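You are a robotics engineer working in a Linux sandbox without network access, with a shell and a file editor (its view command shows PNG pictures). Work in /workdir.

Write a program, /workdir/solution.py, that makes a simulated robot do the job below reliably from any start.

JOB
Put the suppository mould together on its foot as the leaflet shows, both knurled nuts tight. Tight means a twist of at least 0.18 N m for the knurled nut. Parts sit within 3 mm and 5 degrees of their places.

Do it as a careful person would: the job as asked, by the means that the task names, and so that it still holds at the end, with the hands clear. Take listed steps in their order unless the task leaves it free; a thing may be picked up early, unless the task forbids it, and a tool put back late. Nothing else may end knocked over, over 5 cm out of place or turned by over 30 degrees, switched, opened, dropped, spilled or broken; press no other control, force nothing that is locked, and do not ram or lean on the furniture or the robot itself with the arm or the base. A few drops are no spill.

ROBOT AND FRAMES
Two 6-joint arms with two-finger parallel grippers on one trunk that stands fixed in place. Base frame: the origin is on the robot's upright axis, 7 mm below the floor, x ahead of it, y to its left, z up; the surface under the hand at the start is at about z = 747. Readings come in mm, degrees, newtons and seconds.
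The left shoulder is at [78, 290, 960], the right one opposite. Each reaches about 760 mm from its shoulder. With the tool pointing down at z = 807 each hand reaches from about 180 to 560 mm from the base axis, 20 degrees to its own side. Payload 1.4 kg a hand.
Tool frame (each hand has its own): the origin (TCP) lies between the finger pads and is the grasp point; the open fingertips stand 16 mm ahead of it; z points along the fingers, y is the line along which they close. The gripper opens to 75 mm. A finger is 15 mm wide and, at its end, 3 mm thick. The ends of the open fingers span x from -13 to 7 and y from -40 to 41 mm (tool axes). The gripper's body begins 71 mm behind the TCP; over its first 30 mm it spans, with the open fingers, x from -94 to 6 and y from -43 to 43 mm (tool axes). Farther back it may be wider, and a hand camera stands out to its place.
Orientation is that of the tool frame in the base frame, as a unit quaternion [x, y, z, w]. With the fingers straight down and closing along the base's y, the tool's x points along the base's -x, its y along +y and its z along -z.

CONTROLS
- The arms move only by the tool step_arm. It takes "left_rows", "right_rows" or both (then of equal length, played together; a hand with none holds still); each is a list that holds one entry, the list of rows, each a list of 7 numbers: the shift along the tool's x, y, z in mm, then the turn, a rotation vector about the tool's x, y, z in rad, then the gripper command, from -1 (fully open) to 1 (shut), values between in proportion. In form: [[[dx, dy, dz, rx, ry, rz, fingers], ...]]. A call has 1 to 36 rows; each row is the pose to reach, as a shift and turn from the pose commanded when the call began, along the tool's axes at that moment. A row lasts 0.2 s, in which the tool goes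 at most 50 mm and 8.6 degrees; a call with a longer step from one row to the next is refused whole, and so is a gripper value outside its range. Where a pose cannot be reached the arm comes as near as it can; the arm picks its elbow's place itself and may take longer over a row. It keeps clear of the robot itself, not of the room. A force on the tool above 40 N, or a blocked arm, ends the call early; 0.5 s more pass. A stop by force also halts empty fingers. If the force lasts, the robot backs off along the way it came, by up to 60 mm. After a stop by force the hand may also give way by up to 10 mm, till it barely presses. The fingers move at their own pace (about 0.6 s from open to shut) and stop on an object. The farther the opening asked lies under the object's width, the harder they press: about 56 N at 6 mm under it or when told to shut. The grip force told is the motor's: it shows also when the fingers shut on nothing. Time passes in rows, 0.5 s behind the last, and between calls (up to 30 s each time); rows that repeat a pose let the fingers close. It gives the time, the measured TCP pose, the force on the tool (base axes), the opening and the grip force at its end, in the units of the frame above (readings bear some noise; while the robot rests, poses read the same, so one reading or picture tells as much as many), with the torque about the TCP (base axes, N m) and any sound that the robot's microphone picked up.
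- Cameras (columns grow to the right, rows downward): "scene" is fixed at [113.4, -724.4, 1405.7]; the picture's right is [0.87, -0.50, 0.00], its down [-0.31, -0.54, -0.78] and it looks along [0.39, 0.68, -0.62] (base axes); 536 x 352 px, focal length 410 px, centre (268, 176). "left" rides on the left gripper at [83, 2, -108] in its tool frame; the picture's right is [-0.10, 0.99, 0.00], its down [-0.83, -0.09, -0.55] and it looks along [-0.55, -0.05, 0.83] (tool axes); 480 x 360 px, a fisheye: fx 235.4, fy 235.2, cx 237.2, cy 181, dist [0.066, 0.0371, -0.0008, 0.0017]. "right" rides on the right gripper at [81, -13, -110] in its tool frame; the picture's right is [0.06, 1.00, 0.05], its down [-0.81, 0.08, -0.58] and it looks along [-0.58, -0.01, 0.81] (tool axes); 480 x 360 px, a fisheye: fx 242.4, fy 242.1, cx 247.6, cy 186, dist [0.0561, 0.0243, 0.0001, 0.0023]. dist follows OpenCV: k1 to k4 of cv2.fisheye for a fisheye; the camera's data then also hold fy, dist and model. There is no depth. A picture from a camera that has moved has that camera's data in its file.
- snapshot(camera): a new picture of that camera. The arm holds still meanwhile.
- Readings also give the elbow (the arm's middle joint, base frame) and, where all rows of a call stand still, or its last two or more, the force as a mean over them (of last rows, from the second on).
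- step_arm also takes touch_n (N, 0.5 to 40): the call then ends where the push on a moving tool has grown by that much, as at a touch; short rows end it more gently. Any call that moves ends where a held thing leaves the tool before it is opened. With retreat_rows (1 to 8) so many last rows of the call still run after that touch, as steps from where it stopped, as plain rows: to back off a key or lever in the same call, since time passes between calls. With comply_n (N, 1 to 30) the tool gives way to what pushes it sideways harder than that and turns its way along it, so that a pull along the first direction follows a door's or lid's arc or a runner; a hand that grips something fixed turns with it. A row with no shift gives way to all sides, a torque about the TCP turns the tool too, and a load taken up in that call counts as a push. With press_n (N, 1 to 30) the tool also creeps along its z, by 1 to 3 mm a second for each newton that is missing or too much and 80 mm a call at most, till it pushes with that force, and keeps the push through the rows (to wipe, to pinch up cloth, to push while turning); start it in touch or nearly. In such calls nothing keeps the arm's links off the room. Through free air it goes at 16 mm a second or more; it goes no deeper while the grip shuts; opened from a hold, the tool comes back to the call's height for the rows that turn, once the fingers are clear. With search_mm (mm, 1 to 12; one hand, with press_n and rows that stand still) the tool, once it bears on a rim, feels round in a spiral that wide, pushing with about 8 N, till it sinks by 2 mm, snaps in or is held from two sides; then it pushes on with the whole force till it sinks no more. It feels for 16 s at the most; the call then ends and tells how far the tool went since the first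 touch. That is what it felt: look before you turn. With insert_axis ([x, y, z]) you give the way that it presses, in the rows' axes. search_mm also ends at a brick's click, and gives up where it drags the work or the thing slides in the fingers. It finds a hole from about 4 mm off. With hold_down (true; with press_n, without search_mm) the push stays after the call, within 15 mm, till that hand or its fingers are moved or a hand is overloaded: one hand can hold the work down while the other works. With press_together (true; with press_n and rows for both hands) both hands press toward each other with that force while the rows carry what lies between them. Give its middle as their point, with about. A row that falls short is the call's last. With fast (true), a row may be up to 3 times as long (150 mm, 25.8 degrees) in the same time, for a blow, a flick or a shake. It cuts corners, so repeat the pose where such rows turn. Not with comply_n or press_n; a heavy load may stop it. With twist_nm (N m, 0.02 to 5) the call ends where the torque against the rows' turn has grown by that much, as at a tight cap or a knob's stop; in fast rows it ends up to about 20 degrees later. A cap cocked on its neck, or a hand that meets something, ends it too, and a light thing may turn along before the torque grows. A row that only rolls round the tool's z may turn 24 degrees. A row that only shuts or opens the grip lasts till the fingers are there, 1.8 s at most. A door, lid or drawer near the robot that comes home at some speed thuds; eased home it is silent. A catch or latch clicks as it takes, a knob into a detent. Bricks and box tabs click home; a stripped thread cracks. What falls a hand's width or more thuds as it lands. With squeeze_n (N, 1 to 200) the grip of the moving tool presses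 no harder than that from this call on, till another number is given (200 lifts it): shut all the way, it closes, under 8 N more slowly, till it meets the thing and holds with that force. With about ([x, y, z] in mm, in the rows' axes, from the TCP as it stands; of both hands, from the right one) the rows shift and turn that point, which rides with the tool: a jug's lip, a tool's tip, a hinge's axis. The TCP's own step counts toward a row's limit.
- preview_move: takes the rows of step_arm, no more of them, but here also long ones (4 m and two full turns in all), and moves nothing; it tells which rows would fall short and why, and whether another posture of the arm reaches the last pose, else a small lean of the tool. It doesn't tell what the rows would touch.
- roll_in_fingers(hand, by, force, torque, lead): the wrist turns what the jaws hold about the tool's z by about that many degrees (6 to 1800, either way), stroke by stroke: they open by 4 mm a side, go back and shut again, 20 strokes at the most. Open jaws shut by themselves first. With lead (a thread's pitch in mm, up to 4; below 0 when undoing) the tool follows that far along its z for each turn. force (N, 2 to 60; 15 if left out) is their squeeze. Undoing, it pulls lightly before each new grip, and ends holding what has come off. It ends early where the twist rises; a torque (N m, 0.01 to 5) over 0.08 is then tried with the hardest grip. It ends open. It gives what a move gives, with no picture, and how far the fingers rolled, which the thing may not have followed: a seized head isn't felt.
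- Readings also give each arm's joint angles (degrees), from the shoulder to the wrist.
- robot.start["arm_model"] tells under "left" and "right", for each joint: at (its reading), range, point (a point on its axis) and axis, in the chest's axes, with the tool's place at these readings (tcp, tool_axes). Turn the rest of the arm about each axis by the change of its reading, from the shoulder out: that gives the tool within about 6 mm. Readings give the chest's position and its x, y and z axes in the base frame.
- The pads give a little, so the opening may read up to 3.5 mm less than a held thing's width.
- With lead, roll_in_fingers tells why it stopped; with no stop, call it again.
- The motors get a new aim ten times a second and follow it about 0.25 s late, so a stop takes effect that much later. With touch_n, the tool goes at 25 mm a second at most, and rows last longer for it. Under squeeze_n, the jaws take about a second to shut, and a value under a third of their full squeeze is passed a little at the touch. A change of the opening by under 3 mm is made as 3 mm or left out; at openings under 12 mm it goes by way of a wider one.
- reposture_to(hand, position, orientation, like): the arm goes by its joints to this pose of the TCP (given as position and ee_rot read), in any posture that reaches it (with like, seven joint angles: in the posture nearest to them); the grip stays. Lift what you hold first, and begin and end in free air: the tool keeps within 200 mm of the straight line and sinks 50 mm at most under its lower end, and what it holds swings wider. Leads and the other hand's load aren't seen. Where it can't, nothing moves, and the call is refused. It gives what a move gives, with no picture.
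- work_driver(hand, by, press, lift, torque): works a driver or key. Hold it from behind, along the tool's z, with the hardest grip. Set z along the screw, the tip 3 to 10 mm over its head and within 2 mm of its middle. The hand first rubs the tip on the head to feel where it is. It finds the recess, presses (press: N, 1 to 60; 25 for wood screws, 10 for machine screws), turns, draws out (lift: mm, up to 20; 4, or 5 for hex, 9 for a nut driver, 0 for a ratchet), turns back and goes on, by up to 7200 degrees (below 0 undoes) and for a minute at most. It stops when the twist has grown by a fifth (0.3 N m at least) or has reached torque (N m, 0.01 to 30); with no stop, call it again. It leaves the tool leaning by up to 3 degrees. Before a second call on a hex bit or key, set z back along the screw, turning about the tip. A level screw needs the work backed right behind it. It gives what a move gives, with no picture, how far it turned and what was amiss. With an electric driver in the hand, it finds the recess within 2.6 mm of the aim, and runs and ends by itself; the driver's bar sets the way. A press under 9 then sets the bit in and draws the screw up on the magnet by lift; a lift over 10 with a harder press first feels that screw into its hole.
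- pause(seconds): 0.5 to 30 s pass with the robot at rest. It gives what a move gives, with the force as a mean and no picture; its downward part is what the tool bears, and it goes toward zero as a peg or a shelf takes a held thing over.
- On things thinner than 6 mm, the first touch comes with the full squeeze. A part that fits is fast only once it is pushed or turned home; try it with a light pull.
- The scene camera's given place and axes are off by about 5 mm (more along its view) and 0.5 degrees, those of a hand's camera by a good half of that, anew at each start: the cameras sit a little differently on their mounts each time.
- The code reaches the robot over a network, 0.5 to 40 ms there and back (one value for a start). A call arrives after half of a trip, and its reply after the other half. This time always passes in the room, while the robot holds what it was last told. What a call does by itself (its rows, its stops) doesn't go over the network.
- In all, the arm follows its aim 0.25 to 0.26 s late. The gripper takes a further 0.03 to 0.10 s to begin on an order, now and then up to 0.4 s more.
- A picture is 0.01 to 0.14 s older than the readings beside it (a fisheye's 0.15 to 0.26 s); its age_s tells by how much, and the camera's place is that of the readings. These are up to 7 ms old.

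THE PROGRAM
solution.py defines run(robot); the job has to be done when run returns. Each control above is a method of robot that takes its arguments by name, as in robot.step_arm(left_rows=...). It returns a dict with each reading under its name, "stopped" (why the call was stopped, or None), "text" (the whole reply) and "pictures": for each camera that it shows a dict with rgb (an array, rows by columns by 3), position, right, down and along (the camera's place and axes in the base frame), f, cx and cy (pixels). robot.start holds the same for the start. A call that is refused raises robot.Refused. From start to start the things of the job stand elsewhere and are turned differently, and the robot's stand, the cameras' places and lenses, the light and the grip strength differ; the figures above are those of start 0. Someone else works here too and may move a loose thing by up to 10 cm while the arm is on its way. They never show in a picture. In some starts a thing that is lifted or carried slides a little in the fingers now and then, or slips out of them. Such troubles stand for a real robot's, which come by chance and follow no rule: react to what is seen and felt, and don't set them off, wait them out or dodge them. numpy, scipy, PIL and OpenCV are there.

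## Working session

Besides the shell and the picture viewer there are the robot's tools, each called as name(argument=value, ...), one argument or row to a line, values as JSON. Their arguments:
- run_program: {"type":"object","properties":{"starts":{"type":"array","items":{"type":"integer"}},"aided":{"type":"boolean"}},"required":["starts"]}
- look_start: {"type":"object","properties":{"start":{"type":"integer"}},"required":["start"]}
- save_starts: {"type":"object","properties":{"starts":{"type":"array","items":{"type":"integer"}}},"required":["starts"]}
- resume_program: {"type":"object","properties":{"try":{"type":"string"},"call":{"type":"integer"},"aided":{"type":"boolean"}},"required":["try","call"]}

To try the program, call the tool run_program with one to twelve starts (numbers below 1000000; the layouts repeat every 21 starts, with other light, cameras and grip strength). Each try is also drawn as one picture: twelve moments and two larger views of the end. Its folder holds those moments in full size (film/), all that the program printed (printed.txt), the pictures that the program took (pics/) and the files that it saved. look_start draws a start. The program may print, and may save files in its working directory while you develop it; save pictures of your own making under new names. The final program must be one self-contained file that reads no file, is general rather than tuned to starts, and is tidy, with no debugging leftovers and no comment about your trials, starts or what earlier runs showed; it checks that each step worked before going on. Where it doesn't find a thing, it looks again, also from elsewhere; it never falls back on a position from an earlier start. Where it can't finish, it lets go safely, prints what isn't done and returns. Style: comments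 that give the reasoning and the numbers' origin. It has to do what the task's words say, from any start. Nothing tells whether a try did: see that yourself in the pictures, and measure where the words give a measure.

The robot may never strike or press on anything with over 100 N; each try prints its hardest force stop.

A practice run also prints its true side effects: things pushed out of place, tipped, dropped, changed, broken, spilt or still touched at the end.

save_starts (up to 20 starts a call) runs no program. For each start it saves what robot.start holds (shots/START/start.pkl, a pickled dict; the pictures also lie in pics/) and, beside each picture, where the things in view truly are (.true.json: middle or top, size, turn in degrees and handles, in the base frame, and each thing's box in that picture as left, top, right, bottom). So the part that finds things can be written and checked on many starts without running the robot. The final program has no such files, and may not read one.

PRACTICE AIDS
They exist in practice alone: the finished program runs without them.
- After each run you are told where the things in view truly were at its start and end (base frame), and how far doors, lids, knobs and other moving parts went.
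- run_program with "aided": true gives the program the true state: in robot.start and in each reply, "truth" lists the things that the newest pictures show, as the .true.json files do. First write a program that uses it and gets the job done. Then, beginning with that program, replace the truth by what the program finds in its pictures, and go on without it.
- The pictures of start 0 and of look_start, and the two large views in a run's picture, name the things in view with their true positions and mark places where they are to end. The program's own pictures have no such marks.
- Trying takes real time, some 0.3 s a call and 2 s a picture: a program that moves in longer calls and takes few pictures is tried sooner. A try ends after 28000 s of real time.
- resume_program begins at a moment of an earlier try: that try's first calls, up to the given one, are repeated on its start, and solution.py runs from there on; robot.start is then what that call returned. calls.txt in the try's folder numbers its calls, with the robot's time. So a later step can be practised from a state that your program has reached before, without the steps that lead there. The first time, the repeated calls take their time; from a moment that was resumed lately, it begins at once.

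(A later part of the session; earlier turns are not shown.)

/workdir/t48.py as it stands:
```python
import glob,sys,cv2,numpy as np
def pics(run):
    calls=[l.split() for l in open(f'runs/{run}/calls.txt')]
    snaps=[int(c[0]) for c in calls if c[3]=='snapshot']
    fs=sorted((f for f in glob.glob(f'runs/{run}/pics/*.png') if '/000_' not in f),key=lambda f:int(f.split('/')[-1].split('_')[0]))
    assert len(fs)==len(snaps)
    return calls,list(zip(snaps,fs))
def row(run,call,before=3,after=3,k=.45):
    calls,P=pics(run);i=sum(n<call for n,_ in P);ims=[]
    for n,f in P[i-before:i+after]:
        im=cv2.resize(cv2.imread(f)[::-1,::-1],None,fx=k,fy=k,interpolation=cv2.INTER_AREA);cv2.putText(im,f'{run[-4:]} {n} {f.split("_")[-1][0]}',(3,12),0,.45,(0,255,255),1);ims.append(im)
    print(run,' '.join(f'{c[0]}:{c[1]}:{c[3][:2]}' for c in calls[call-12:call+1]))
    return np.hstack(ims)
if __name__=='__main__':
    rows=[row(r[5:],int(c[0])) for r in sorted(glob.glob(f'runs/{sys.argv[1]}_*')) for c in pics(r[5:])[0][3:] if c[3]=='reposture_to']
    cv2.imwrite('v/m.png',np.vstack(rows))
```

```bash
cd /workdir && export OMP_NUM_THREADS=1 && cp solution.py v/solution_056.py && cp -r src v/src_056; cmp solution.py runs/056_start1020/solution.py && echo same; python3 leaf.py 056; cp v/m.png v/leaf056.png; python3 t48.py 056 | cut -c1-14,110-
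```

```text
same
056_start1020 697.0:st 233:698.1:st 234:700.6:st 235:700.6:sn 236:701.5:re 237:709.3:st
056_start1020 765.3:st 258:766.4:st 259:769.0:st 260:769.0:sn 261:769.9:re 262:777.8:st
056_start1020 st 357:1114.1:st 358:1115.2:st 359:1117.8:st 360:1117.8:sn 361:1118.7:re 362:1123.7:st
056_start1026 498.2:st 175:499.3:st 176:501.8:st 177:501.8:sn 178:502.8:re 179:506.1:st
056_start1027 st 512:1501.4:st 513:1502.5:st 514:1505.0:st 515:1505.0:sn 516:1506.0:re 517:1509.7:st
056_start1027 st 601:1738.2:st 602:1739.3:st 603:1741.8:st 604:1741.8:sn 605:1742.8:re 606:1746.4:st
```

View /workdir/v/m.png

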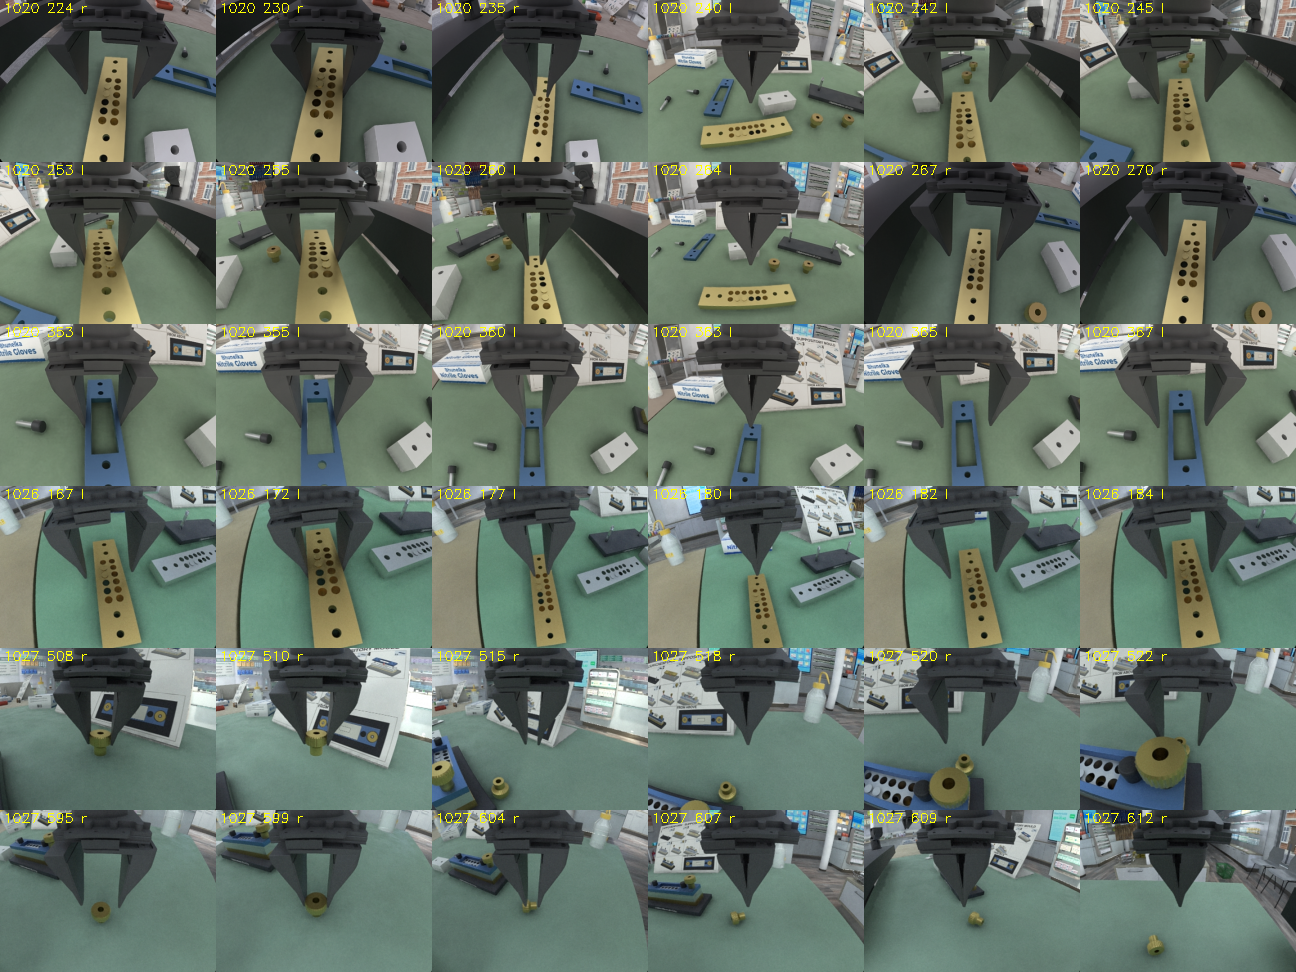

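View /workdir/v/leaf056.png

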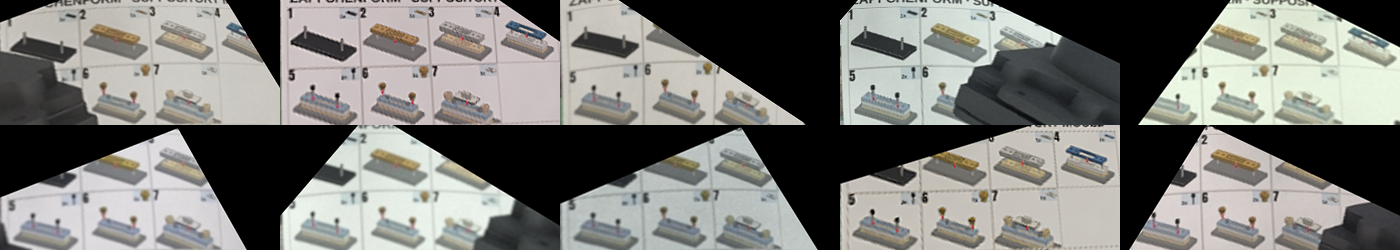

